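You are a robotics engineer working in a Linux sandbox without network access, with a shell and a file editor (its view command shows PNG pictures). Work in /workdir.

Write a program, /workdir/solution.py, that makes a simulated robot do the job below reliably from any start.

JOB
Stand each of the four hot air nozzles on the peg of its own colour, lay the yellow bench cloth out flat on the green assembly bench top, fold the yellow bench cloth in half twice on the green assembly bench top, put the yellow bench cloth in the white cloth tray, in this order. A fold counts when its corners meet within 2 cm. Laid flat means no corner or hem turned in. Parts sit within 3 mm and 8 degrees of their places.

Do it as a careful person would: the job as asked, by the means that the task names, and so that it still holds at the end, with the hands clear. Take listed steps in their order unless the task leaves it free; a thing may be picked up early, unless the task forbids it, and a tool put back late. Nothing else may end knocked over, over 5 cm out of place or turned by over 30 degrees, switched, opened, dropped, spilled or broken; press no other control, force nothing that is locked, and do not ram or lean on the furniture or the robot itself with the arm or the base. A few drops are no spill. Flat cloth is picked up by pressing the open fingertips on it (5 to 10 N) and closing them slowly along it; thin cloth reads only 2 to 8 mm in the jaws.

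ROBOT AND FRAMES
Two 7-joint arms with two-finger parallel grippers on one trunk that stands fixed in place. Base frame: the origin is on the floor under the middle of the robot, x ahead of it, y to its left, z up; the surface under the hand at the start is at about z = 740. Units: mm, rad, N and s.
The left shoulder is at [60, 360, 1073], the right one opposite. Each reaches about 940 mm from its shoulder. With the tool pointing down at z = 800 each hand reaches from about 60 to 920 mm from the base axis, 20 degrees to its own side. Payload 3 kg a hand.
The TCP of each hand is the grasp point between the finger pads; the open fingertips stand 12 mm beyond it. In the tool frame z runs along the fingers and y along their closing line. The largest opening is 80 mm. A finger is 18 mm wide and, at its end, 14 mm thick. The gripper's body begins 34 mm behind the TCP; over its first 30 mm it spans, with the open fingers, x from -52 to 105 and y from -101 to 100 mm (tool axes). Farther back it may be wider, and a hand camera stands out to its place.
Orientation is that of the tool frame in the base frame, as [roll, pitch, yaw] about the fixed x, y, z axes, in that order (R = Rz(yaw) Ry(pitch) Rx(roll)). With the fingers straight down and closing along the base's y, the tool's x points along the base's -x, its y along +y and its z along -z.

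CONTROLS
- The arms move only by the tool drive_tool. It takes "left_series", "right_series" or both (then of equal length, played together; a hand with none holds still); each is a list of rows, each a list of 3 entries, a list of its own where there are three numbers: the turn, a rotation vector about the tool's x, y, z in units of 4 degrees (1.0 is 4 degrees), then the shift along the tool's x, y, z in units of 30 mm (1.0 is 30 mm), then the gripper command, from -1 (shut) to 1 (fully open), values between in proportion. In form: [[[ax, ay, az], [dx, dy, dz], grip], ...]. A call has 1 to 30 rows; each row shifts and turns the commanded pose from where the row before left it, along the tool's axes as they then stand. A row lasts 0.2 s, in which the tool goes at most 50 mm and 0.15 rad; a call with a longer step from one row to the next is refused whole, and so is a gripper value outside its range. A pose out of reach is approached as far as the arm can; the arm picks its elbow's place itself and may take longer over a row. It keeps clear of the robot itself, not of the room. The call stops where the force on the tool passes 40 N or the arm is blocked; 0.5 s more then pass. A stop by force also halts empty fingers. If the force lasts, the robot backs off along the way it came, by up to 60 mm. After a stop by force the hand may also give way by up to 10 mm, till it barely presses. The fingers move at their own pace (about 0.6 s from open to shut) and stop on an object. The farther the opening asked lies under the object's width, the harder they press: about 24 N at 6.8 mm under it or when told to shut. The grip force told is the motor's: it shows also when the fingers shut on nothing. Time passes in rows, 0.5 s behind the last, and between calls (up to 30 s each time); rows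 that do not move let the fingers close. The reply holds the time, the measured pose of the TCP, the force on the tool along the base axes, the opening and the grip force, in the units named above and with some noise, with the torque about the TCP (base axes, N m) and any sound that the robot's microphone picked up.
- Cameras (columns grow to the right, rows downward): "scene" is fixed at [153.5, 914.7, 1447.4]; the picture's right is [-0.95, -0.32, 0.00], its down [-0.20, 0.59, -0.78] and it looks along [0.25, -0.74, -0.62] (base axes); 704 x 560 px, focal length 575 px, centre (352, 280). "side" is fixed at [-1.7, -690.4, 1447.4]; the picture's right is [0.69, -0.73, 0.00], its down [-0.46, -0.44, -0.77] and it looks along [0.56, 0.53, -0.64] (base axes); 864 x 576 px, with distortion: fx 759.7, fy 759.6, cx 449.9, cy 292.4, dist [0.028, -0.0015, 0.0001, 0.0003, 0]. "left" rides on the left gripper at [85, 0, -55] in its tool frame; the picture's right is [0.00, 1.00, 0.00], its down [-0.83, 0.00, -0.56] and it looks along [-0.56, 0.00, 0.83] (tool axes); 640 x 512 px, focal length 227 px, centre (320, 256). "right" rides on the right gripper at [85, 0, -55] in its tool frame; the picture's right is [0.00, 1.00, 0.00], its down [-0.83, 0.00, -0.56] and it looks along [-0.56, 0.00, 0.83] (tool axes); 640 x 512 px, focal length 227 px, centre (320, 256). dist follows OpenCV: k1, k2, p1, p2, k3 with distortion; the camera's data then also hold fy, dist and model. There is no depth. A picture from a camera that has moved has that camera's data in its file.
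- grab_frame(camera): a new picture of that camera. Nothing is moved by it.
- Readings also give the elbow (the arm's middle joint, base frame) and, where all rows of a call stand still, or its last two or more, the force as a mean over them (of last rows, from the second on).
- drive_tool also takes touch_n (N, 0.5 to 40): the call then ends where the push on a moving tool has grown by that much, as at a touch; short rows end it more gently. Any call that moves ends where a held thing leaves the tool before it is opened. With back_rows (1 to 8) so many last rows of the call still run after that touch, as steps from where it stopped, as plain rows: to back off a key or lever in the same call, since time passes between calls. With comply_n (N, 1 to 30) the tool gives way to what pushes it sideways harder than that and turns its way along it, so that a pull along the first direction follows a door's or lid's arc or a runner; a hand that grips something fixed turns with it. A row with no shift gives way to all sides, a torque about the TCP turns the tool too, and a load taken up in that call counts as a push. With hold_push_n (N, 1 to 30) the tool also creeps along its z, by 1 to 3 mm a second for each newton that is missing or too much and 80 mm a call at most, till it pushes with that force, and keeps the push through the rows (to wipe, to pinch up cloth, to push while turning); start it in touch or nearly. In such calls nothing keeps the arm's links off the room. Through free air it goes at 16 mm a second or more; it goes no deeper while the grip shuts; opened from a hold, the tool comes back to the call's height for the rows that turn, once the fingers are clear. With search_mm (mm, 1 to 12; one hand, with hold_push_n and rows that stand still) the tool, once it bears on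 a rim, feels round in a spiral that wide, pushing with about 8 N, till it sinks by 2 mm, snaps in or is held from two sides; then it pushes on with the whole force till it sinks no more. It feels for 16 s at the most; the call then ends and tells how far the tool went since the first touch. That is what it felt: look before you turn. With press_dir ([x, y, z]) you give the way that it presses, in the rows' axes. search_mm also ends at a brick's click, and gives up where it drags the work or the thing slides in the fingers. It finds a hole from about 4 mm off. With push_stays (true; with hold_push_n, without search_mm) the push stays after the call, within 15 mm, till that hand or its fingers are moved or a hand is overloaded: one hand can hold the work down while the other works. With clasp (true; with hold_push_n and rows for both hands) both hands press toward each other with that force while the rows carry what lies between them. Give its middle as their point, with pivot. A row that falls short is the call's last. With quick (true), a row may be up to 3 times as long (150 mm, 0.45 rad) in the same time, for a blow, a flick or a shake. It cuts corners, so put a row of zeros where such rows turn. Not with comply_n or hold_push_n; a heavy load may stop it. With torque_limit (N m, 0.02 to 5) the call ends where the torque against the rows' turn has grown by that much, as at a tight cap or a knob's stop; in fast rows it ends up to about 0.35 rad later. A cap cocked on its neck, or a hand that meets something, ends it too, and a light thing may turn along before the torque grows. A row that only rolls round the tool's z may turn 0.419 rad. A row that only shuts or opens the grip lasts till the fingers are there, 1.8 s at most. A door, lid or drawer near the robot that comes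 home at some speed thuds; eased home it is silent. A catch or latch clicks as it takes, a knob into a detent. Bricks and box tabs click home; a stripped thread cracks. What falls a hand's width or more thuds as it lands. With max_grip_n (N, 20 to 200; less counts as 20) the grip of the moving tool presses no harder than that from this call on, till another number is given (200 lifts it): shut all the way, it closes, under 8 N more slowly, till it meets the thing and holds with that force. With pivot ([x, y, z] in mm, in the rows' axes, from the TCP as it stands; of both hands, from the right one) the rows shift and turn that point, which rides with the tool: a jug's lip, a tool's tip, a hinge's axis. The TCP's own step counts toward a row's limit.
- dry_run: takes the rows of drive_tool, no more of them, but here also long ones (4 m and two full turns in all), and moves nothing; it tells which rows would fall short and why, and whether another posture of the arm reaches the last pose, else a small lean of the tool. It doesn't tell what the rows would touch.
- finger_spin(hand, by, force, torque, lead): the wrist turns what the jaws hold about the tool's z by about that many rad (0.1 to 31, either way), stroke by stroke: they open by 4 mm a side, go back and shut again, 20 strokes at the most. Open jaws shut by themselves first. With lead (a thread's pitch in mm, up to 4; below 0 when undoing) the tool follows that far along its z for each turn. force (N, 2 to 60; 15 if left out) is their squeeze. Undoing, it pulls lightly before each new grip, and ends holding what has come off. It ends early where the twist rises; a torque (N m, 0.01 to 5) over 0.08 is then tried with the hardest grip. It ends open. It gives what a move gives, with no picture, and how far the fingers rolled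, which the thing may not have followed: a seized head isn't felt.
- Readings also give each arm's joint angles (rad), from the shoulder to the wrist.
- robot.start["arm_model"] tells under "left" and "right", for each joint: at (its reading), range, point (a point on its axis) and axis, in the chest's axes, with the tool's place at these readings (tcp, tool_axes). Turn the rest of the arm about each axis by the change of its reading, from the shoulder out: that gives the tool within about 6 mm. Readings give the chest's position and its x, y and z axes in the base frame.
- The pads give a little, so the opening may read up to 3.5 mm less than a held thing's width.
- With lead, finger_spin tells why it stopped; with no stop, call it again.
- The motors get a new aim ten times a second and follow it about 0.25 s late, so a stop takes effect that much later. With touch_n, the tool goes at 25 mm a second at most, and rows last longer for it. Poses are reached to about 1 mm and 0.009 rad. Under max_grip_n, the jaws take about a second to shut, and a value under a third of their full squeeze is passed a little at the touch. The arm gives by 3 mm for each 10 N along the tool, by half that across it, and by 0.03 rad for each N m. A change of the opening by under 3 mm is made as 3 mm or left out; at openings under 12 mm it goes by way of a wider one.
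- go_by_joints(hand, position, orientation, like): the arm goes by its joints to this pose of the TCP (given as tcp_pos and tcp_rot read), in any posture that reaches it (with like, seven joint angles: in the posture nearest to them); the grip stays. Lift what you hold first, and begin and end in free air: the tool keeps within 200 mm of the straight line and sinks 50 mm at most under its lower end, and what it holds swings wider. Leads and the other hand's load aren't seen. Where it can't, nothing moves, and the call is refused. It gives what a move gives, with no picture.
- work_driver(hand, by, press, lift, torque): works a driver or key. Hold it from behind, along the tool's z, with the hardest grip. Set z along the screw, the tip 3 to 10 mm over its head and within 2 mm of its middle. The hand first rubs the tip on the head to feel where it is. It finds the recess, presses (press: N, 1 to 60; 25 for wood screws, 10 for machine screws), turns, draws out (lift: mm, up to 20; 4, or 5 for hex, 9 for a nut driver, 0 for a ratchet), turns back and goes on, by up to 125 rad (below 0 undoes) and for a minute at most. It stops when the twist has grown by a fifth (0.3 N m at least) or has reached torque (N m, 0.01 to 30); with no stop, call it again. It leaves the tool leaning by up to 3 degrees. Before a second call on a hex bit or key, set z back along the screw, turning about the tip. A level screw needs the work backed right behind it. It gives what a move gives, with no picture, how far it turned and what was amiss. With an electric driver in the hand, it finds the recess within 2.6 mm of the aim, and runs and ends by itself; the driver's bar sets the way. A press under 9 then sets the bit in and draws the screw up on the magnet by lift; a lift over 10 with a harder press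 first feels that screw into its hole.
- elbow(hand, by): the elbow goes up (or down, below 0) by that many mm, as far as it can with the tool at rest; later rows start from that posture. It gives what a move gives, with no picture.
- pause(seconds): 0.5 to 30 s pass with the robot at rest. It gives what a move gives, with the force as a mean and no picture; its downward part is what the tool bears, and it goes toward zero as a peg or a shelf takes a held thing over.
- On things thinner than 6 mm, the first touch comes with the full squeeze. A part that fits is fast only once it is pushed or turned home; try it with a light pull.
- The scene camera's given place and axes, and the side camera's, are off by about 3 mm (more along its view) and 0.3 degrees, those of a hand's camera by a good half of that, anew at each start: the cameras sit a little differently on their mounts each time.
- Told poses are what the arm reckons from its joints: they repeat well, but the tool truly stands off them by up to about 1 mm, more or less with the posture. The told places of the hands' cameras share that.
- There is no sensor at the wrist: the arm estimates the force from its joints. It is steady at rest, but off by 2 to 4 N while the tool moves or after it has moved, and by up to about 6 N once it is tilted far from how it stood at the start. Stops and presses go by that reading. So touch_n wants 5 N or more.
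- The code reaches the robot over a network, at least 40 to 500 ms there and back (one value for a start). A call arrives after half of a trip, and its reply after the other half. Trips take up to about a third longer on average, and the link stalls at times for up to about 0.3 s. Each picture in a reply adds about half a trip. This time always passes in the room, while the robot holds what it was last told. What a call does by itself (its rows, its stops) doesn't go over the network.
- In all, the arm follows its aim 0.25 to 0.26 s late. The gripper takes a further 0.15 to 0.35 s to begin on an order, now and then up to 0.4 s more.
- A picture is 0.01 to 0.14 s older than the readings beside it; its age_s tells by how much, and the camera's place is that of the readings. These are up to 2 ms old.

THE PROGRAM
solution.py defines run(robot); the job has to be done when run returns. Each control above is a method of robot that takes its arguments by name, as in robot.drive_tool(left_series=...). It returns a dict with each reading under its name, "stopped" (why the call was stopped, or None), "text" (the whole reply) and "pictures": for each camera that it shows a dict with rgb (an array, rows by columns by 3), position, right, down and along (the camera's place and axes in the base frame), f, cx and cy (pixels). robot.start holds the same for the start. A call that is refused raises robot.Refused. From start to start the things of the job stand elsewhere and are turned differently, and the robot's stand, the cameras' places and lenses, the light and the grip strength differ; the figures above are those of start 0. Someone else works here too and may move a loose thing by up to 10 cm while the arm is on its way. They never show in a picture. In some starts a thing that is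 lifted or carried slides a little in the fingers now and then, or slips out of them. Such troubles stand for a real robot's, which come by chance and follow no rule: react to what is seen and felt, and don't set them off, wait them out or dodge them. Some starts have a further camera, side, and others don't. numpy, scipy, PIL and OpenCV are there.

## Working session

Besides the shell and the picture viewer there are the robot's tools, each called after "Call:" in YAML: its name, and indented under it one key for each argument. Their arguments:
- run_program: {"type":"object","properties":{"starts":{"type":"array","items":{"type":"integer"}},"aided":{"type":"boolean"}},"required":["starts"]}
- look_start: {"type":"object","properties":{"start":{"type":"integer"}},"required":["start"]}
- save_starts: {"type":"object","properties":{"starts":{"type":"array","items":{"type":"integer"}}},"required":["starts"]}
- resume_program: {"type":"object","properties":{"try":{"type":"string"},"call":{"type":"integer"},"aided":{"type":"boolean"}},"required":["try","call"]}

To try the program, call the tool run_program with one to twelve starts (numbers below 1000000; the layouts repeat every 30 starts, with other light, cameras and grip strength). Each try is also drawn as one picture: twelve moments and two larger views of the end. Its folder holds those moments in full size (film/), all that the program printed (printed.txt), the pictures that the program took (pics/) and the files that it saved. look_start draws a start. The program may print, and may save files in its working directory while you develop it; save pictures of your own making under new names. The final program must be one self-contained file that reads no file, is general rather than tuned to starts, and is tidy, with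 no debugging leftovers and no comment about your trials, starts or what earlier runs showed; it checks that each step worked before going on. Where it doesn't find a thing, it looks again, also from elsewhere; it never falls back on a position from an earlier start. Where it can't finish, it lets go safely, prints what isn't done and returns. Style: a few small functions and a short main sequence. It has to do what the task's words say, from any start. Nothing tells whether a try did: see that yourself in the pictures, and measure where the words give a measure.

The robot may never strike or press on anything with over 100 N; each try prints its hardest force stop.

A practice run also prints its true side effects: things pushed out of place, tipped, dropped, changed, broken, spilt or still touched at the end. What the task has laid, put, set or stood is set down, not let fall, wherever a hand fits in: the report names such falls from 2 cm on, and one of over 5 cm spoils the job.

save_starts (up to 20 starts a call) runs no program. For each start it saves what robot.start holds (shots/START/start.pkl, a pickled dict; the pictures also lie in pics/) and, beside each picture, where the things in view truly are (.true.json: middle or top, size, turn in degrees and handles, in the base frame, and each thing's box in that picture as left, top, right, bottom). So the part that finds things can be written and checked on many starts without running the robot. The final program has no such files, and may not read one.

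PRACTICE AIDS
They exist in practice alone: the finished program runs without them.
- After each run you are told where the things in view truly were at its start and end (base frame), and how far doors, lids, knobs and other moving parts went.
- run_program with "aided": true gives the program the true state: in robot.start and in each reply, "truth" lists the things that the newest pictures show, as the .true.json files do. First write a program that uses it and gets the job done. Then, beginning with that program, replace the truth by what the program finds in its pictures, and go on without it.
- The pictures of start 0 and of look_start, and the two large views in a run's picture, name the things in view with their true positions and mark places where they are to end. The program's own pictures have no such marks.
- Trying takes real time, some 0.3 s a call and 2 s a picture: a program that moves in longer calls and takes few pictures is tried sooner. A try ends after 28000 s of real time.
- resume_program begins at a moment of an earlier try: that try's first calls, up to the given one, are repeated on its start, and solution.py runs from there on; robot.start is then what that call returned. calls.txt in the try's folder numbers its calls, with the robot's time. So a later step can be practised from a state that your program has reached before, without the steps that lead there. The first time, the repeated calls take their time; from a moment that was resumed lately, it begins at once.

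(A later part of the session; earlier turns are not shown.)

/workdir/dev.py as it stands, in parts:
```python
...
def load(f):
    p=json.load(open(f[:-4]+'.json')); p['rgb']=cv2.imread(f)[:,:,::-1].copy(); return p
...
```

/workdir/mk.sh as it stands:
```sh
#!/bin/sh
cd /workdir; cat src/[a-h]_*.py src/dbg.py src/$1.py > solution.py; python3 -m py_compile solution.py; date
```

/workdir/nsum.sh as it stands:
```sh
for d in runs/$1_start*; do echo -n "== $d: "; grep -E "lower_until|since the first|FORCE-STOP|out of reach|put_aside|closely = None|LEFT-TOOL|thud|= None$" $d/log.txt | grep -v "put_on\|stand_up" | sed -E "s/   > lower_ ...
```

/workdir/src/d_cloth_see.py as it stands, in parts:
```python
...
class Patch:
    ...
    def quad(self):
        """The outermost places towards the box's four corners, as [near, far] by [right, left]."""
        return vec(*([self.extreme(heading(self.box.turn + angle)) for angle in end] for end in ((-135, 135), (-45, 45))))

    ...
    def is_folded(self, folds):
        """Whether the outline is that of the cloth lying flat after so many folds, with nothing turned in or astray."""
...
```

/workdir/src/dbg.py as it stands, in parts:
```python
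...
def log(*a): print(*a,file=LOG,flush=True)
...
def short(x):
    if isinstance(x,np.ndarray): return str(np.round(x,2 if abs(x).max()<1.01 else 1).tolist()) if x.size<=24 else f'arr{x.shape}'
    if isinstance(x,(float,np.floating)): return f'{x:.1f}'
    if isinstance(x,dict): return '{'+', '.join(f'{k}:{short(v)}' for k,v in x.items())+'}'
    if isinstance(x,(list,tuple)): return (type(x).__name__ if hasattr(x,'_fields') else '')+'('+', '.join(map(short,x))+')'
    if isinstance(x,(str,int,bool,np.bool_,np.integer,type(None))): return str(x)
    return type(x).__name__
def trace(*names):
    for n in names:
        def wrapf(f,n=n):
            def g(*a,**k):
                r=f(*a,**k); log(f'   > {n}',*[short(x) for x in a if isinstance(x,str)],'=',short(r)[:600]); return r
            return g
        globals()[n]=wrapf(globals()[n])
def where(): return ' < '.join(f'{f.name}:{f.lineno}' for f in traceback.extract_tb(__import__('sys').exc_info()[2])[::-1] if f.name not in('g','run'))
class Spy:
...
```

```bash
cd /workdir; cat > src/x7.py <<'E'
import sys
def announce(*names):
    for n in names:
        def wrapf(f,n=n):
            def g(*a,**k):
                log(f"STEP {n} t={SPY.last['t']} #{SPY.n}",*[short(x) for x in a if isinstance(x,(str,int,float))]); return f(*a,**k)
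            return g
        globals()[n]=wrapf(globals()[n])
def meet():
    t=SPY.truth.get('yellow bench cloth')
    if not t or 'own_corners' not in t: return ''
    c=np.array(t['own_corners']); d=np.linalg.norm(c[:,None]-c,axis=-1)[np.triu_indices(4,1)]
    return 'meet '+str(np.sort(d).round().astype(int).tolist())
_fc,_pd=find_cloth,put_down
def find_cloth(rig,lane):
    SPY.cloth_on=True; SPY.noz_on=False
    p=_fc(rig,lane)
    log('   SEE box',short(np.array(p.box)),'mid',short(p.middle[:2]),'area',len(p.cells),'corners',len(p.corners),'L',short(np.linalg.norm(p.quad[1]-p.quad[0],axis=-1)),'W',short(np.linalg.norm(p.quad[:,1]-p.quad[:,0],axis=-1)),[i for i in range(3) if p.is_folded(i)],meet()); return p
def put_down(*a):
    if sys.exc_info()[0]: log('SLIPPED',where())
    return _pd(*a)
trace('find_rack','find_nozzle','look_closely','best_grasp','lower_until_touch','put_aside','take_tip')
announce('rack_nozzles','put_cloth_away','take_diagonal','take_short_hem','spread','lay_out','fold_once','fold_again','stow','withdraw')
_fl=find_lane
def find_lane(rig,site):
    l=_fl(rig,site); log('   NOTE lane',short(l[:3])); return l
final_run=run
def run(robot):
    spy=Spy(robot); spy.noz_on=True
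    try: final_run(spy)
    except Exception: log(traceback.format_exc()); print(traceback.format_exc()[-400:])
E
./mk.sh x7
```

```text
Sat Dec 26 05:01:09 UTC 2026
```

Call:
run_program:
  starts: [12,10,2,14]
  aided: true

```text
start 12: the program ran to its end; ended at 1695 s after 772 calls; force stops 2, the hardest at 40 N; side effects: none; picture: runs/034_start12/film.png
truly, at the start (base frame, mm): fine nozzle middle [522.0, -399.0, 769.0], turned -161.0 degrees; small nozzle middle [513.0, -159.0, 751.0], turned 156.0 degrees; medium nozzle middle [460.0, -378.0, 769.0], turned -34.0 degrees; wide nozzle middle [453.0, -236.0, 769.0], turned 112.0 degrees; yellow bench cloth middle [602.0, 69.0, 760.0], its own corners [[662.0, 72.0, 741.0], [674.0, -6.0, 759.0], [538.0, 7.0, 742.0], [629.0, 208.0, 742.0]], 21% lying open; green assembly bench top top [700.0, 60.0, 740.0], turned -90.0 degrees; white cloth tray top [658.0, 394.0, 744.0], turned 108.0 degrees; nozzle rack middle [585.0, -300.0, 760.0], turned -90.0 degrees; nozzle panel middle [535.0, -300.0, 744.0], turned -90.0 degrees; cloth tray middle [658.0, 394.0, 755.0], turned -72.0 degrees
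truly, at the end (base frame, mm): fine nozzle middle [588.0, -235.0, 781.0], turned -81.0 degrees; small nozzle middle [588.0, -278.0, 781.0], turned -104.0 degrees; medium nozzle middle [589.0, -323.0, 781.0], turned -35.0 degrees; wide nozzle middle [589.0, -367.0, 781.0], turned 110.0 degrees; yellow bench cloth middle [463.0, 24.0, 746.0], its own corners [[608.0, 131.0, 756.0], [374.0, 211.0, 755.0], [575.0, -56.0, 757.0], [453.0, -138.0, 754.0]], 53% lying open; green assembly bench top top [700.0, 60.0, 740.0], turned -90.0 degrees; white cloth tray top [659.0, 394.0, 744.0], turned 108.0 degrees; nozzle rack middle [585.0, -300.0, 760.0], turned -90.0 degrees; nozzle panel middle [535.0, -300.0, 744.0], turned -90.0 degrees; cloth tray middle [659.0, 394.0, 755.0], turned -72.0 degrees
Not done: folding the cloth and putting it in the tray (the cloth could not be folded and put in the tray).

start 10: the program ran to its end; ended at 1676 s after 782 calls; force stops 4, the hardest at 46 N; side effects: none; picture: runs/034_start10/film.png
truly, at the start (base frame, mm): fine nozzle middle [294.0, -461.0, 752.0], turned 77.0 degrees; small nozzle middle [391.0, -372.0, 769.0], turned -23.0 degrees; medium nozzle middle [292.0, -423.0, 751.0], turned 76.0 degrees; wide nozzle middle [294.0, -312.0, 752.0], turned -87.0 degrees; yellow bench cloth middle [445.0, -10.0, 760.0], its own corners [[499.0, 23.0, 741.0], [549.0, -42.0, 751.0], [413.0, -92.0, 741.0], [452.0, 122.0, 743.0]], 18% lying open; green assembly bench top top [600.0, -40.0, 740.0], turned -90.0 degrees; white cloth tray top [469.0, 277.0, 744.0], turned 76.0 degrees; nozzle rack middle [485.0, -400.0, 760.0], turned -90.0 degrees; nozzle panel middle [435.0, -400.0, 744.0], turned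 -90.0 degrees; cloth tray middle [469.0, 277.0, 755.0], turned -104.0 degrees
truly, at the end (base frame, mm): fine nozzle middle [488.0, -334.0, 781.0], turned 165.0 degrees; small nozzle middle [488.0, -378.0, 781.0], turned 15.0 degrees; medium nozzle middle [488.0, -423.0, 781.0], turned 133.0 degrees; wide nozzle middle [489.0, -467.0, 781.0], turned 38.0 degrees; yellow bench cloth middle [604.0, -203.0, 756.0], its own corners [[520.0, -101.0, 753.0], [579.0, -122.0, 741.0], [648.0, -289.0, 741.0], [610.0, -230.0, 756.0]], 28% lying open; green assembly bench top top [600.0, -40.0, 740.0], turned -90.0 degrees; white cloth tray top [469.0, 277.0, 744.0], turned 76.0 degrees; nozzle rack middle [485.0, -400.0, 760.0], turned -90.0 degrees; cloth tray middle [469.0, 277.0, 755.0], turned -104.0 degrees; nozzle panel middle [435.0, -400.0, 744.0], turned -90.0 degrees
Not done: folding the cloth and putting it in the tray (the cloth could not be folded and put in the tray).

start 2: the program ran to its end; ended at 1221 s after 500 calls; force stops 7, the hardest at 40 N; side effects: none; picture: runs/034_start2/film.png
truly, at the start (base frame, mm): fine nozzle middle [507.0, -360.0, 769.0], turned 108.0 degrees; small nozzle middle [400.0, -301.0, 751.0], turned 83.0 degrees; medium nozzle middle [475.0, -463.0, 769.0], turned 177.0 degrees; wide nozzle middle [512.0, -303.0, 769.0], turned -117.0 degrees; yellow bench cloth middle [583.0, -89.0, 764.0], its own corners [[633.0, -52.0, 741.0], [665.0, -128.0, 749.0], [535.0, -141.0, 763.0], [641.0, 12.0, 741.0]], 18% lying open; green assembly bench top top [700.0, -40.0, 740.0], turned -90.0 degrees; white cloth tray top [613.0, 290.0, 744.0], turned 85.0 degrees; nozzle rack middle [585.0,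 -400.0, 760.0], turned -90.0 degrees; nozzle panel middle [535.0, -400.0, 744.0], turned -90.0 degrees; cloth tray middle [613.0, 290.0, 755.0], turned -95.0 degrees
truly, at the end (base frame, mm): fine nozzle middle [591.0, -340.0, 781.0], turned 107.0 degrees; small nozzle middle [591.0, -383.0, 781.0], turned 163.0 degrees; medium nozzle middle [590.0, -428.0, 781.0], turned 175.0 degrees; wide nozzle middle [589.0, -470.0, 781.0], turned -58.0 degrees; yellow bench cloth middle [579.0, 51.0, 752.0], its own corners [[611.0, -39.0, 742.0], [538.0, -147.0, 747.0], [593.0, 167.0, 741.0], [641.0, 97.0, 795.0]], 34% lying open; green assembly bench top top [700.0, -40.0, 740.0], turned -90.0 degrees; white cloth tray top [613.0, 290.0, 744.0], turned 85.0 degrees; nozzle rack middle [586.0, -405.0, 760.0], turned -91.0 degrees; nozzle panel middle [535.0, -400.0, 744.0], turned -90.0 degrees; cloth tray middle [613.0, 290.0, 755.0], turned -95.0 degrees
Not done: folding the cloth and putting it in the tray (the cloth could not be folded and put in the tray).

start 14: the program ran to its end; ended at 1866 s after 841 calls; force stops 8, the hardest at 46 N; side effects: cloth tray was pushed out of place; picture: runs/034_start14/film.png
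truly, at the start (base frame, mm): fine nozzle middle [400.0, -265.0, 751.0], turned -72.0 degrees; small nozzle middle [471.0, -100.0, 751.0], turned 58.0 degrees; medium nozzle middle [469.0, -327.0, 769.0], turned 75.0 degrees; wide nozzle middle [464.0, -207.0, 769.0], turned 54.0 degrees; yellow bench cloth middle [619.0, 97.0, 764.0], its own corners [[696.0, 117.0, 741.0], [702.0, 44.0, 752.0], [562.0, 46.0, 741.0], [674.0, 203.0, 756.0]], 17% lying open; green assembly bench top top [700.0, 110.0, 740.0], turned -90.0 degrees; white cloth tray top [608.0, 439.0, 744.0], turned 72.0 degrees; nozzle rack middle [585.0, -250.0, 760.0], turned -90.0 degrees; nozzle panel middle [535.0, -250.0, 744.0], turned -90.0 degrees; cloth tray middle [608.0, 439.0, 755.0], turned -108.0 degrees
truly, at the end (base frame, mm): fine nozzle middle [589.0, -185.0, 781.0], turned -68.0 degrees; small nozzle middle [588.0, -228.0, 781.0], turned -76.0 degrees; medium nozzle middle [588.0, -273.0, 781.0], turned 75.0 degrees; wide nozzle middle [588.0, -316.0, 781.0], turned 144.0 degrees; yellow bench cloth middle [627.0, 237.0, 765.0], its own corners [[621.0, 220.0, 780.0], [595.0, 253.0, 765.0], [509.0, 165.0, 752.0], [613.0, 130.0, 775.0]], 26% lying open; green assembly bench top top [700.0, 110.0, 740.0], turned -90.0 degrees; white cloth tray top [743.0, 300.0, 744.0], turned 0.0 degrees; nozzle rack middle [585.0, -250.0, 760.0], turned -90.0 degrees; nozzle panel middle [535.0, -250.0, 744.0], turned -90.0 degrees; cloth tray middle [743.0, 300.0, 755.0], turned -180.0 degrees
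Not done: folding the cloth and putting it in the tray (the cloth could not be folded and put in the tray).
```

```bash
cd /workdir; sh nsum.sh 034; grep -E '^(SLIPPED|Traceback|STEP|   SEE|   NOTE)|FORCE-STOP|LEFT-TOOL|out of reach|heard' runs/034_start12/log.txt | sed -e 's/\[ *\([0-9]*\)\] /\1 /' -e 's/, /,/g' -e 's/\.0\([], ]\)/\1/g' | cut -c1-170
```

```text
== runs/034_start10: L-0.2 L0.0 L3.0 L1.1 #81 out of reach L-0.5 L3.9 L1.7 L0.1 L4.2 L1.5 #174 out of reach #177 out of reach #178 out of reach #183 out of reach #199 FORCE-STOP #236 FORCE-STOP #260 out of reach #263 out of reach #264 out of reach #274 out of reach #277 out of reach #278 out of reach #283 out of reach #298 FORCE-STOP #301 out of reach #304 out of reach #310 out of reach #324 FORCE-STOP #327 out of reach #330 out of reach #331 out of reach #336 out of reach #355 out of reach #375 out of reach #411 LEFT-TOOL #426 out of reach #435 out of reach #445 out of reach #446 out of reach #454 out of reach #487 out of reach #488 out of reach #490 out of reach #493 out of reach #494 out of reach #499 out of reach #530 out of reach #531 out of reach #576 out of reach #579 out of reach #580 out of reach #585 out of reach #599 out of reach #621 out of reach #622 out of reach #624 out of reach #627 out of reach #628 out of reach #633 out of reach #669 out of reach #670 out of reach #671 out of reach #672 out of reach [5864] #782 
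== runs/034_start12: L0.4 L1.5 L0.7 L-1.2 L4.4 look_closely = None L1.7 #150 out of reach #151 out of reach #164 out of reach #167 out of reach #168 out of reach #182 out of reach #184 out of reach #190 out of reach #193 out of reach #194 out of reach #204 out of reach #207 out of reach #208 out of reach #218 out of reach #221 out of reach #222 out of reach #280 out of reach #283 out of reach #284 out of reach #299 out of reach #303 LEFT-TOOL #320 out of reach #323 out of reach #324 out of reach #356 out of reach #381 LEFT-TOOL #398 out of reach #401 out of reach #402 out of reach #412 out of reach #415 out of reach #416 out of reach #426 out of reach #429 out of reach #430 out of reach #443 out of reach #444 out of reach #446 out of reach #449 out of reach #492 out of reach #495 out of reach #496 out of reach #533 FORCE-STOP #562 FORCE-STOP #569 out of reach #570 out of reach #572 out of reach #575 out of reach #593 out of reach #596 out of reach #597 out of reach #599 out of reach #602 out of reach #603 out of reach #661 out of reach #664 out of reach #665 out of reach #678 out of reach #679 out of reach #714 out of reach [6119] #772 
== runs/034_start14: L0.8 L0.8 L1.8 #67 LEFT-TOOL put_aside = None L-0.1 L4.8 L1.1 L-0.3 #130 out of reach #131 out of reach L23.9 #133 out of reach L-0.3 #153 out of reach #154 out of reach L24.6 #156 out of reach L1.7 #219 out of reach #239 out of reach #254 out of reach #258 out of reach #267 FORCE-STOP #298 FORCE-STOP #301 out of reach #304 out of reach #305 out of reach #315 FORCE-STOP #318 out of reach #321 out of reach #322 out of reach #327 out of reach #410 out of reach #413 out of reach #414 out of reach #419 out of reach #424 FORCE-STOP #427 out of reach #441 out of reach #459 out of reach #460 out of reach #518 out of reach #519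 out of reach #521 FORCE-STOP #538 out of reach #539 out of reach #541 FORCE-STOP #557 out of reach #558 out of reach #560 FORCE-STOP #577 out of reach #578 out of reach #609 out of reach #622 out of reach #642 out of reach #657 out of reach #672 out of reach #691 out of reach #701 out of reach #702 out of reach #720 out of reach #730 out of reach #786 out of reach #787 out of reach #801 out of reach #815 out of reach #834 out of reach #835 out of reach #837 FORCE-STOP [6369] #841 
== runs/034_start2: L0.2 L10.4 search[1.1, -4.8, 0.0] #66 FORCE-STOP L-0.9 L-0.4 L2.3 L11.6 search[-1.3, 0.4, -10.2] #274 LEFT-TOOL #310 FORCE-STOP #312 FORCE-STOP #334 FORCE-STOP #358 FORCE-STOP #360 FORCE-STOP #384 FORCE-STOP #400 out of reach [3510] #500 
STEP rack_nozzles t=14 #9
STEP put_cloth_away t=243 #124
   NOTE lane (373,28.7,Tray(658.6,392.9,17.7))
   SEE box [235.2,167.5,81.1] mid [598.3,84.3] area 26607 corners 1 L [219.5,202.9] W [135.6,74.5]  meet [81,138,140,140,219,221]
STEP lay_out t=255.7 #129 40
STEP take_diagonal t=255.7 #129 40
STEP take_short_hem t=285.6 #142 left
651 #150 t=305 drive  |r [611.1,42.6,960.5] F[0.6,0.2,0.8] o52.1 {'right hand out of reach,approached as far as the arm can': 'row 5 (row 5: joint 1 at its end (1 is at t
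SLIPPED pinch:882 < take_short_hem:994 < lay_out:1025 < put_cloth_away:1113
657 #151 t=307 drive  |r [612.2,41,980.2] F[0.4,0.2,-0.7] o39.9 {'right hand out of reach,approached as far as the arm can': 'row 4 (row 4: joint 1 at its end (1 is at th
   SEE box [467.5,244.1,-89.8] mid [493.2,40.1] area 69983 corners 3 L [442.2,222.6] W [232.1,219.1]  meet [194,216,247,353,387,426]
STEP lay_out t=318.9 #158 54
STEP take_diagonal t=318.9 #158 54
720 #164 t=334.4 drive  |r [547.1,93,1102.3] F[0.3,0.8,1] o2.6 {'right hand out of reach,approached as far as the arm can': 'row 11 (row 11: joint 1 at its end (1 is at t
SLIPPED hold:875 < take_diagonal:965 < lay_out:1025 < put_cloth_away:1113
747 #167 t=339.7 drive  |r [547.2,93.1,1101.7] F[0.5,0.1,-0.9] o2.6 {'right hand out of reach,approached as far as the arm can': 'row 1 (row 1: joint 1 at its end (1 is a
758 #168 t=341.4 drive  |r [548.7,91.4,1110.3] F[-0.4,0.2,-0.3] o39.9 {'right hand out of reach,approached as far as the arm can': 'row 3 (row 3: joint 1 at its end (1 is
   SEE box [327.8,163.6,-28.7] mid [543.1,108.1] area 38320 corners 1 L [312.1,240.3] W [68.7,161]  meet [81,109,126,241,261,319]
STEP lay_out t=347.6 #172 68
STEP take_diagonal t=347.6 #172 68
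899 #182 t=372.5 drive  |r [573,75.3,758.3] F[-0.2,0.4,0.4] o79.9 {'right hand out of reach,approached as far as the arm can': 'row 5 (row 5: joint 1,2 at its end (1 is a
909 #184 t=374.9 drive  |r [572.8,75.2,756.4] F[-0.5,0.9,0.4] o67 {'right hand out of reach,approached as far as the arm can': 'row 1 (row 1: joint 1,2 at its end (1 is a
1004 #190 t=389.4 drive  |r [546.7,94.1,1104.9] F[-0.6,0.8,-0.6] o2 {'right hand out of reach,approached as far as the arm can': 'row 16 (row 16: joint 1 at its end (1 is
SLIPPED hold:875 < take_diagonal:965 < lay_out:1025 < put_cloth_away:1113
1018 #193 t=394.9 drive  |r [547.2,93.2,1104.3] F[0.3,1.2,-0.3] o2 {'right hand out of reach,approached as far as the arm can': 'row 1 (row 1: joint 1 at its end (1 is at
1024 #194 t=396.9 drive  |r [549,92.3,1112.9] F[-0.1,-0.1,-0.2] o39.9 {'right hand out of reach,approached as far as the arm can': 'row 3 (row 3: joint 1 at its end (1 is
   SEE box [193.7,180.5,46.8] mid [594.4,78.2] area 28019 corners 1 L [157.6,146] W [151.8,140.6]  meet [65,75,89,133,143,181]
STEP lay_out t=402.7 #198 40
STEP take_diagonal t=402.7 #198 40
1082 #204 t=418.3 drive  |r [546.6,94.8,1105.2] F[1,1,-0.6] o4 {'right hand out of reach,approached as far as the arm can': 'row 14 (row 14: joint 1 at its end (1 is at t
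SLIPPED hold:875 < take_diagonal:965 < lay_out:1025 < put_cloth_away:1113
1102 #207 t=424 drive  |r [546,95.4,1105.1] F[0,0.4,-0.7] o4 {'right hand out of reach,approached as far as the arm can': 'row 1 (row 1: joint 1 at its end (1 is at the s
1111 #208 t=425.8 drive  |r [546.8,94.2,1113.3] F[-0.3,0.7,0] o39.9 {'right hand out of reach,approached as far as the arm can': 'row 3 (row 3: joint 1 at its end (1 is a
   SEE box [238.1,147.9,75.4] mid [526.9,106.3] area 26583 corners 0 L [198.3,165.1] W [121.1,119.9]  meet [51,70,144,148,177,193]
STEP lay_out t=431.7 #212 54
STEP take_diagonal t=431.7 #212 54
1177 #218 t=448.1 drive  |r [549.2,93,1103.4] F[0.4,1.3,-0.6] o3 {'right hand out of reach,approached as far as the arm can': 'row 16 (row 16: joint 1 at its end (1 is at
SLIPPED hold:875 < take_diagonal:965 < lay_out:1025 < put_cloth_away:1113
1198 #221 t=453.4 drive  |r [548.1,94.3,1104.1] F[-1,1.6,0.2] o3 {'right hand out of reach,approached as far as the arm can': 'row 1 (row 1: joint 1 at its end (1 is at t
1204 #222 t=455.2 drive  |r [548.9,93.2,1113.2] F[-0.6,0.7,0] o40.3 {'right hand out of reach,approached as far as the arm can': 'row 3 (row 3: joint 1 at its end (1 is a
   SEE box [176.1,161.4,7.4] mid [547.8,94.7] area 19788 corners 1 L [113.6,136.9] W [145.2,135.3]  meet [60,85,88,118,122,123]
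STEP lay_out t=461.2 #226 68
STEP take_diagonal t=461.2 #226 68
SLIPPED take_tip:953 < take_diagonal:969 < lay_out:1025 < put_cloth_away:1113
   SEE box [224.1,153.5,71.9] mid [603.1,177.1] area 23442 corners 1 L [220.2,125.7] W [140.1,75.6]  meet [11,97,102,144,182,183]
STEP lay_out t=498.9 #245 40
STEP take_diagonal t=498.9 #245 40
STEP take_short_hem t=533.2 #258 left
SLIPPED take_short_hem:995 < lay_out:1025 < put_cloth_away:1113
   SEE box [453.1,218.3,88.4] mid [485.2,32.6] area 67629 corners 0 L [216.6,440.9] W [210.2,218]  meet [170,213,231,345,363,453]
STEP lay_out t=567.4 #273 54
STEP take_diagonal t=567.4 #273 54
1662 #280 t=585.8 drive  |r [547.2,93.7,1100.4] F[1.2,0.6,0.1] o3 {'right hand out of reach,approached as far as the arm can': 'row 18 (row 18: joint 1 at its end (1 is a
SLIPPED hold:875 < take_diagonal:965 < lay_out:1025 < put_cloth_away:1113
1680 #283 t=591.5 drive  |r [547,93.3,1100.3] F[0.7,0.6,1.6] o3 {'right hand out of reach,approached as far as the arm can': 'row 1 (row 1: joint 1 at its end (1 is at th
1689 #284 t=593.2 drive  |r [547.3,92,1108.7] F[0.1,0.5,-0.4] o40.3 {'right hand out of reach,approached as far as the arm can': 'row 3 (row 3: joint 1 at its end (1 is a
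   SEE box [310.1,165.4,-13.2] mid [538.5,126.2] area 31731 corners 0 L [248.9,295.1] W [107.4,82.8]  meet [4,93,96,240,240,280]
STEP lay_out t=599.1 #288 68
STEP take_diagonal t=599.1 #288 68
1830 #299 t=628.1 drive  |r [490.6,102.9,753.8] F[-0.8,1.1,7.5] o13.5 {'right hand out of reach,approached as far as the arm can': 'row 6 (row 6: joint 1,2 at its end (1 
STEP take_short_hem t=631 #301 right
1936 #303 t=637.4 drive LEFT-TOOL row 7 ( |l [701.1,236.1,1051] F[-0.9,-1.5,1.3] o0 |r [702.9,-177.1,1047.9] F[-0.6,1.5,-0.7] o5.9 
SLIPPED hold:875 < carry_line:930 < take_short_hem:987 < lay_out:1025 < put_cloth_away:1113
   SEE box [321.4,173.6,23.4] mid [567.9,-137.2] area 33886 corners 1 L [269.7,295.1] W [96.7,151.8]  meet [102,122,141,142,257,259]
STEP lay_out t=656.8 #314 40
STEP take_diagonal t=656.8 #314 40
2077 #320 t=672 drive  |r [547.9,93.3,1102.5] F[-1.5,0.5,0.3] o3.3 {'right hand out of reach,approached as far as the arm can': 'row 11 (row 11: joint 1 at its end (1 is 
SLIPPED hold:875 < take_diagonal:965 < lay_out:1025 < put_cloth_away:1113
2096 #323 t=677.5 drive  |r [548,92.9,1102.8] F[0,0.4,0.1] o3.3 {'right hand out of reach,approached as far as the arm can': 'row 1 (row 1: joint 1 at its end (1 is at th
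2105 #324 t=679.5 drive  |r [549.2,92.1,1111.6] F[-0.5,0.7,0] o40.3 {'right hand out of reach,approached as far as the arm can': 'row 3 (row 3: joint 1 at its end (1 is a
   SEE box [262.5,139.9,-88.5] mid [526.3,128.1] area 24827 corners 0 L [242.7,252.2] W [39.1,111.4]  meet [29,92,103,150,168,182]
STEP lay_out t=687 #328 54
STEP take_diagonal t=687 #328 54
SLIPPED take_tip:953 < take_diagonal:969 < lay_out:1025 < put_cloth_away:1113
   SEE box [189.2,145.4,-40.9] mid [619.8,229.1] area 20898 corners 1 L [147.4,135.8] W [120.5,125]  meet [18,76,91,97,101,115]
STEP lay_out t=728.5 #347 68
STEP take_diagonal t=728.5 #347 68
2327 #356 t=750.4 drive  |r [545.9,64.6,943.6] F[-0.8,0.9,0.4] o79.9 {'right hand out of reach,approached as far as the arm can': 'row 5 (row 5: joint 1 at its end (1 is 
SLIPPED pinch:882 < take_tip:951 < take_diagonal:969 < lay_out:1025 < put_cloth_away:1113
   SEE box [226.5,150.6,41.8] mid [611.2,229.6] area 26142 corners 0 L [190.1,198.5] W [111.9,93.4]  meet [34,64,151,167,193,206]
STEP lay_out t=769.7 #366 40
STEP take_diagonal t=769.7 #366 40
STEP take_short_hem t=801.2 #379 right
2580 #381 t=808.8 drive LEFT-TOOL row 10  |l [704.9,255.9,1051.4] F[-0.3,-0.9,-1.2] o0 |r [704.5,-197.4,1049] F[0,1,0.9] o2.6 
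SLIPPED hold:875 < carry_line:930 < take_short_hem:987 < lay_out:1025 < put_cloth_away:1113
   SEE box [379,223.6,32.9] mid [625.7,-127.7] area 39845 corners 1 L [151.5,366.5] W [245.7,184.1]  meet [146,156,232,232,292,362]
STEP lay_out t=831.4 #392 54
STEP take_diagonal t=831.4 #392 54
2780 #398 t=847.3 drive  |r [547.1,93.4,1102.4] F[0,0.8,0.7] o2.6 {'right hand out of reach,approached as far as the arm can': 'row 11 (row 11: joint 1 at its end (1 is a
SLIPPED hold:875 < take_diagonal:965 < lay_out:1025 < put_cloth_away:1113
2803 #401 t=853.6 drive  |r [547.4,93.5,1101.7] F[-0.1,0.9,0.1] o2.6 {'right hand out of reach,approached as far as the arm can': 'row 1 (row 1: joint 1 at its end (1 is 
2811 #402 t=855.4 drive  |r [548.3,91.4,1110] F[-1.4,0.5,1] o39.6 {'right hand out of reach,approached as far as the arm can': 'row 3 (row 3: joint 1 at its end (1 is at 
   SEE box [169,167.8,-35.8] mid [550.3,93.4] area 20747 corners 0 L [128.7,149.1] W [99.3,149.8]  meet [24,51,67,107,129,136]
STEP lay_out t=861.3 #406 68
STEP take_diagonal t=861.3 #406 68
2890 #412 t=880.8 drive  |r [547.9,94.6,1103.3] F[-0.7,0.8,-0.2] o4.6 {'right hand out of reach,approached as far as the arm can': 'row 17 (row 17: joint 1 at its end (1 
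SLIPPED hold:875 < take_diagonal:965 < lay_out:1025 < put_cloth_away:1113
2913 #415 t=886.9 drive  |r [547.8,94.3,1103.3] F[0.4,1.2,0.5] o4.6 {'right hand out of reach,approached as far as the arm can': 'row 1 (row 1: joint 1 at its end (1 is a
2920 #416 t=888.6 drive  |r [548.8,92.9,1112.7] F[0.1,1.4,-0.6] o39.6 {'right hand out of reach,approached as far as the arm can': 'row 3 (row 3: joint 1 at its end (1 is
   SEE box [246.9,158.9,9.9] mid [554.5,91.7] area 28082 corners 0 L [199.5,189.6] W [128.8,102.9]  meet [46,104,129,143,219,244]
STEP lay_out t=895.4 #420 40
STEP take_diagonal t=895.4 #420 40
2999 #426 t=910.8 drive  |r [546.1,95.1,1105.2] F[-0.3,-0.1,0.2] o3.3 {'right hand out of reach,approached as far as the arm can': 'row 10 (row 10: joint 1 at its end (1 
SLIPPED hold:875 < take_diagonal:965 < lay_out:1025 < put_cloth_away:1113
3029 #429 t=916.3 drive  |r [546.8,95.1,1104.6] F[0.7,0.7,1] o3.3 {'right hand out of reach,approached as far as the arm can': 'row 1 (row 1: joint 1 at its end (1 is at 
3041 #430 t=918.1 drive  |r [547.1,93.8,1113.3] F[0.5,0.4,0.3] o40.3 {'right hand out of reach,approached as far as the arm can': 'row 3 (row 3: joint 1 at its end (1 is 
   SEE box [170.6,159.2,69.2] mid [563.8,103] area 20559 corners 1 L [138.3,135.7] W [102.4,143.2]  meet [24,41,44,48,81,82]
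STEP lay_out t=924.8 #434 54
STEP take_diagonal t=924.8 #434 54
3173 #443 t=948.7 drive  |r [587.7,74.2,864.9] F[0.5,0.8,1.4] o64 {'right hand out of reach,approached as far as the arm can': 'row 15 (row 15: joint 1 at its end (1 is a
3182 #444 t=950.3 drive  |r [587.6,74.4,849.8] F[0.5,1.1,2.1] o64 {'right hand out of reach,approached as far as the arm can': 'row 3 (row 3: joint 1 at its end (1 is at 
3201 #446 t=952.9 drive  |r [587.4,74.4,848.4] F[0.3,1.3,1.7] o56.1 {'right hand out of reach,approached as far as the arm can': 'row 1 (row 1: joint 1 at its end (1 is a
SLIPPED hold:875 < pinch:891 < take_tip:951 < take_diagonal:969 < lay_out:1025 < put_cloth_away:1113
3236 #449 t=958.1 drive  |r [588.1,73.6,909.6] F[-0.6,0.9,0.1] o39.9 {'right hand out of reach,approached as far as the arm can': 'row 6 (row 6: joint 1 at its end (1 is 
   SEE box [218.9,164.9,-58.7] mid [509.9,206.6] area 23570 corners 1 L [203.2,206] W [115.8,37.4]  meet [43,90,111,141,161,204]
STEP lay_out t=974.4 #458 68
STEP take_diagonal t=974.4 #458 68
STEP take_short_hem t=1005.3 #470 right
SLIPPED take_short_hem:995 < lay_out:1025 < put_cloth_away:1113
   SEE box [439.2,164.5,-88.9] mid [472,28.1] area 47855 corners 0 L [429.4,367.4] W [137.5,21.4]  meet [115,134,201,302,302,379]
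STEP lay_out t=1037.6 #485 40
STEP take_diagonal t=1037.6 #485 40
3691 #492 t=1055.3 drive  |r [543.3,99.5,1119.4] F[0,0.5,0.3] o11.2 {'right hand out of reach,approached as far as the arm can': 'row 16 (row 16: joint 1 at its end (1 is
SLIPPED hold:875 < take_diagonal:965 < lay_out:1025 < put_cloth_away:1113
3717 #495 t=1061.1 drive  |r [543.7,99.6,1119.2] F[-1.1,1.3,0.7] o11.2 {'right hand out of reach,approached as far as the arm can': 'row 1 (row 1: joint 1 at its end (1 i
3728 #496 t=1062.9 drive  |r [543.9,99,1127.3] F[0.2,0,0.1] o40.3 {'right hand out of reach,approached as far as the arm can': 'row 3 (row 3: joint 1 at its end (1 is at 
   SEE box [332.7,162.8,-34.4] mid [551.7,106.6] area 32280 corners 0 L [272,310] W [64,92.6]  meet [43,54,85,178,221,253]
STEP lay_out t=1070 #500 54
STEP take_diagonal t=1070 #500 54
STEP take_short_hem t=1107.2 #514 right
SLIPPED take_short_hem:995 < lay_out:1025 < put_cloth_away:1113
   SEE box [426,213.2,88.8] mid [477.9,35.8] area 61781 corners 1 L [322,424.3] W [31.7,220.1]  meet [121,152,197,247,299,329]
STEP lay_out t=1139.8 #529 68
STEP take_diagonal t=1139.8 #529 68
4066 #533 t=1150.2 drive FORCE-STOP row 4 ( |l [418.6,205.7,754.2] F[1.9,-2,3.9] o32.7 
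STEP take_short_hem t=1176.5 #543 right
SLIPPED take_short_hem:995 < lay_out:1025 < put_cloth_away:1113
   SEE box [419.8,186.3,88.9] mid [477.6,17.8] area 56121 corners 0 L [302.9,402.5] W [75.7,179.7]  meet [147,154,186,253,312,353]
STEP lay_out t=1211.5 #558 40
STEP take_diagonal t=1211.5 #558 40
4340 #562 t=1222 drive FORCE-STOP row 8 ( |l [433.7,200.8,756.4] F[-1.6,-0.4,6.3] o5.3 
4438 #569 t=1240.8 drive  |r [630.2,50,865.6] F[0.1,0.4,1.5] o49.8 {'right hand out of reach,approached as far as the arm can': 'row 12 (row 12: joint 1 at its end (1 is 
4447 #570 t=1243 drive  |r [629.3,49.6,834.1] F[-0.6,0.4,1.3] o49.8 {'right hand out of reach,approached as far as the arm can': 'row 5 (row 5: joint 1,2 at its end (1 is
4457 #572 t=1245.4 drive  |r [628.5,51.3,832.9] F[-0.8,0.9,1.7] o37.6 {'right hand out of reach,approached as far as the arm can': 'row 2 (row 2: joint 1,2 at its end (1 
SLIPPED hold:875 < pinch:891 < take_tip:951 < take_diagonal:969 < lay_out:1025 < put_cloth_away:1113
4477 #575 t=1250.5 drive  |r [628.7,51.3,890.6] F[-0.5,0.3,0.3] o39.9 {'right hand out of reach,approached as far as the arm can': 'row 6 (row 6: joint 1 at its end (1 is
   SEE box [230.4,151.8,70.4] mid [615.6,152.7] area 24159 corners 0 L [195.2,184.5] W [133.7,104.5]  meet [61,81,136,151,191,197]
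STEP lay_out t=1264.4 #582 54
STEP take_diagonal t=1264.4 #582 54
4646 #593 t=1292.9 drive  |r [541.8,84.3,753.3] F[-2.3,-6.3,8.5] o39.6 {'right hand out of reach,approached as far as the arm can': 'row 3 (row 3: joint 1,2 at its end (1
4668 #596 t=1298.2 drive  |l [623.5,198.3,905.6] F[0.3,0,1.7] o3.6 {'left hand out of reach,approached as far as the arm can': 'row 5 (row 5: the arm would meet the other
4679 #597 t=1300.7 drive  |l [623.8,199.2,905] F[-0.3,-0.8,0.7] o40.6 {'left hand out of reach,approached as far as the arm can': 'row 7 (row 7: the arm would meet the ot
4709 #599 t=1307.7 drive  |r [543.6,98.3,1108.8] F[0.3,0.7,0.3] o2.6 {'right hand out of reach,approached as far as the arm can': 'row 20 (row 20: joint 1 at its end (1 i
SLIPPED hold:875 < take_diagonal:965 < lay_out:1025 < put_cloth_away:1113
4729 #602 t=1313.3 drive  |r [543.3,98.6,1108.6] F[0,1.2,0.2] o2.6 {'right hand out of reach,approached as far as the arm can': 'row 1 (row 1: joint 1 at its end (1 is at
4739 #603 t=1315.1 drive  |r [544.5,97.2,1117.4] F[1.1,0.3,0.7] o39.9 {'right hand out of reach,approached as far as the arm can': 'row 3 (row 3: joint 1 at its end (1 is
   SEE box [180.7,156.7,57.4] mid [537.7,79.8] area 21238 corners 0 L [173.3,119.4] W [93.5,154.4]  meet [50,56,85,123,135,155]
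STEP lay_out t=1321.8 #607 68
STEP take_diagonal t=1321.8 #607 68
SLIPPED take_tip:953 < take_diagonal:969 < lay_out:1025 < put_cloth_away:1113
   SEE box [173,172.6,17.2] mid [613.8,179.6] area 21320 corners 0 L [134,107.8] W [164.3,130.2]  meet [68,111,116,127,145,179]
STEP lay_out t=1362.8 #626 40
STEP take_diagonal t=1362.8 #626 40
STEP take_short_hem t=1396.1 #640 right
SLIPPED take_short_hem:995 < lay_out:1025 < put_cloth_away:1113
   SEE box [397.3,214,-80.9] mid [479,22.3] area 60998 corners 2 L [392.2,234.9] W [183.4,201]  meet [155,186,212,292,323,332]
STEP lay_out t=1428.2 #655 54
STEP take_diagonal t=1428.2 #655 54
5279 #661 t=1442.8 drive  |r [545.7,93.8,1103.7] F[0.2,1.3,0.7] o10.6 {'right hand out of reach,approached as far as the arm can': 'row 9 (row 9: joint 1 at its end (1 is
SLIPPED hold:875 < take_diagonal:965 < lay_out:1025 < put_cloth_away:1113
5303 #664 t=1448.5 drive  |r [545.4,94.1,1103.6] F[0.3,0.9,0.3] o10.6 {'right hand out of reach,approached as far as the arm can': 'row 1 (row 1: joint 1 at its end (1 is
5311 #665 t=1450.3 drive  |r [547,93,1112.2] F[-0.8,0.1,0.4] o39.6 {'right hand out of reach,approached as far as the arm can': 'row 3 (row 3: joint 1 at its end (1 is at
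   SEE box [207.6,145.6,-40.3] mid [531.3,88.7] area 22578 corners 0 L [171.1,139.4] W [110.1,105.9]  meet [35,48,75,86,116,129]
STEP lay_out t=1457 #669 68
STEP take_diagonal t=1457 #669 68
5435 #678 t=1480.7 drive  |r [582.5,47.6,945.4] F[-0.5,0.9,0.8] o79.9 {'right hand out of reach,approached as far as the arm can': 'row 5 (row 5: joint 1 at its end (1 is
SLIPPED pinch:882 < take_tip:951 < take_diagonal:969 < lay_out:1025 < put_cloth_away:1113
5442 #679 t=1482.7 drive  |r [584.2,45.2,966] F[0.4,0.6,0.1] o39.6 {'right hand out of reach,approached as far as the arm can': 'row 4 (row 4: joint 1 at its end (1 is at
   SEE box [148.7,146.6,31.3] mid [635.9,192.5] area 17559 corners 0 L [105.5,134.7] W [105.8,128.5]  meet [27,63,68,77,84,87]
STEP lay_out t=1497.4 #688 40
STEP take_diagonal t=1497.4 #688 40
STEP take_short_hem t=1526.2 #700 right
STEP spread t=1552 #711 1
5726 #714 t=1562.4 drive  |l [773.2,138.3,770.2] F[-0.1,-0.3,2.8] o2.6 |r [766,-81.8,789.3] F[-0.5,0.4,0.9] o3.3 {'right hand out of reach,approached as far as the arm ca
   SEE box [400.8,263.9,7.8] mid [627.1,20.8] area 83219 corners 1 L [323.8,389.9] W [176,258.3]  meet [184,211,241,343,370,375]
STEP lay_out t=1570 #718 40
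STEP take_diagonal t=1570 #718 40
STEP take_short_hem t=1601 #731 left
SLIPPED take_short_hem:995 < lay_out:1025 < put_cloth_away:1113
   SEE box [407.9,250.2,61.2] mid [486,38.3] area 67020 corners 1 L [369.9,416.3] W [51.7,208.2]  meet [154,196,199,270,351,402]
STEP lay_out t=1635.4 #746 54
STEP take_diagonal t=1635.4 #746 54
STEP take_short_hem t=1664.1 #758 right
SLIPPED take_short_hem:995 < lay_out:1025 < put_cloth_away:1113
STEP withdraw t=1692.8 #770
```

```bash
cd /workdir; python3 - <<'E'
import pickle,numpy as np
s=pickle.load(open('shots/12/start.pkl','rb'))
m=s['arm_model']
print(m.keys())
for h in ('left','right'):
    print(h, m[h] if not isinstance(m[h],dict) else '')
    if isinstance(m[h],dict):
        for k,v in m[h].items(): print(' ',k,v)
E
grep -m3 "#164 \|#150 \|#182 " runs/034_start12/log.txt | cut -c1-700; ls runs/034_start12 | head; sed -n '160,166p' runs/034_start12/calls.txt | cut -c1-400
```

```text
dict_keys(['left', 'right'])
left 
  at [0.14312, -0.07941, 0.12915, 2.19021, 0.01152, 1.02992, 0.26599]
  range [[-2.86234, 2.86234], [-1.72788, 1.72788], [-2.86234, 2.86234], [0.10472, 3.03687], [-2.86234, 2.86234], [-0.57596, 3.12414], [-3.64774, 2.07694]]
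  point [[60.0, 360.0, 0.0], [60.0, 360.0, 0.0], [35.2, 363.6, 315.0], [114.4, 341.4, 321.5], [472.8, 242.9, 194.7], [472.8, 242.9, 194.7], [557.7, 219.8, 87.7]]
  axis [[0.0, 0.0, -1.0], [0.1426, 0.9898, 0.0], [0.0786, -0.0113, -0.9968], [0.2684, 0.9632, 0.0102], [-0.8274, 0.2251, 0.5145], [0.2627, 0.9649, 0.0003], [-0.0005, -0.0002, 1.0]]
  slides [False, False, False, False, False, False, False]
  tcp [557.8, 219.8, -12.3]
  tool_axes [[-1.0, -0.0001, -0.0005], [-0.0001, 1.0, 0.0002], [0.0005, 0.0002, -1.0]]
right 
  at [0.15132, -0.18326, 0.09111, 2.28202, 0.01972, 1.04441, 0.23091]
  range [[-2.86234, 2.86234], [-1.72788, 1.72788], [-2.86234, 2.86234], [0.10472, 3.03687], [-2.86234, 2.86234], [-0.57596, 3.12414], [-3.64774, 2.07694]]
  point [[60.0, -360.0, 0.0], [60.0, -360.0, 0.0], [3.1, -368.7, 310.7], [81.8, -349.1, 325.7], [444.7, -262.0, 203.2], [444.7, -262.0, 203.2], [530.1, -241.8, 96.0]]
  axis [[0.0, 0.0, 1.0], [-0.1508, 0.9886, 0.0], [-0.1801, -0.0275, 0.9833], [-0.2386, 0.971, -0.0166], [0.8405, 0.198, -0.5044], [-0.229, 0.9734, 0.0005], [-0.0023, -0.0001, -1.0]]
  slides [False, False, False, False, False, False, False]
  tcp [529.9, -241.8, -4.0]
  tool_axes [[-1.0, -0.0001, 0.0023], [-0.0001, 1.0, -0.0001], [-0.0023, -0.0001, -1.0]]
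[ 651] #150 t=305.0 drive  |r [611.1, 42.6, 960.5] F[0.6, 0.2, 0.8] o52.1 {'right hand out of reach, approached as far as the arm can': 'row 5 (row 5: joint 1 at its end (1 is at the shoulder); short by 32.0 mm and 0.122 rad)'}
[ 720] #164 t=334.4 drive  |r [547.1, 93.0, 1102.3] F[0.3, 0.8, 1.0] o2.6 {'right hand out of reach, approached as far as the arm can': 'row 11 (row 11: joint 1 at its end (1 is at the shoulder); short by 13.0 mm and 0.017 rad)'}
[ 899] #182 t=372.5 drive  |r [573.0, 75.3, 758.3] F[-0.2, 0.4, 0.4] o79.9 {'right hand out of reach, approached as far as the arm can': 'row 5 (row 5: joint 1, 2 at its end (1 is at the shoulder); short by 8.0 mm and 0.0 rad)'}
calls.txt
film
film.png
log.txt
pics
printed.txt
solution.py
truth_003.json
truth_005.json
truth_007.json
160 324.9 s drive_tool
161 327.0 s drive_tool
162 329.9 s drive_tool
163 331.1 s drive_tool
164 334.4 s drive_tool
165 337.3 s drive_tool
166 338.7 s drive_tool
```

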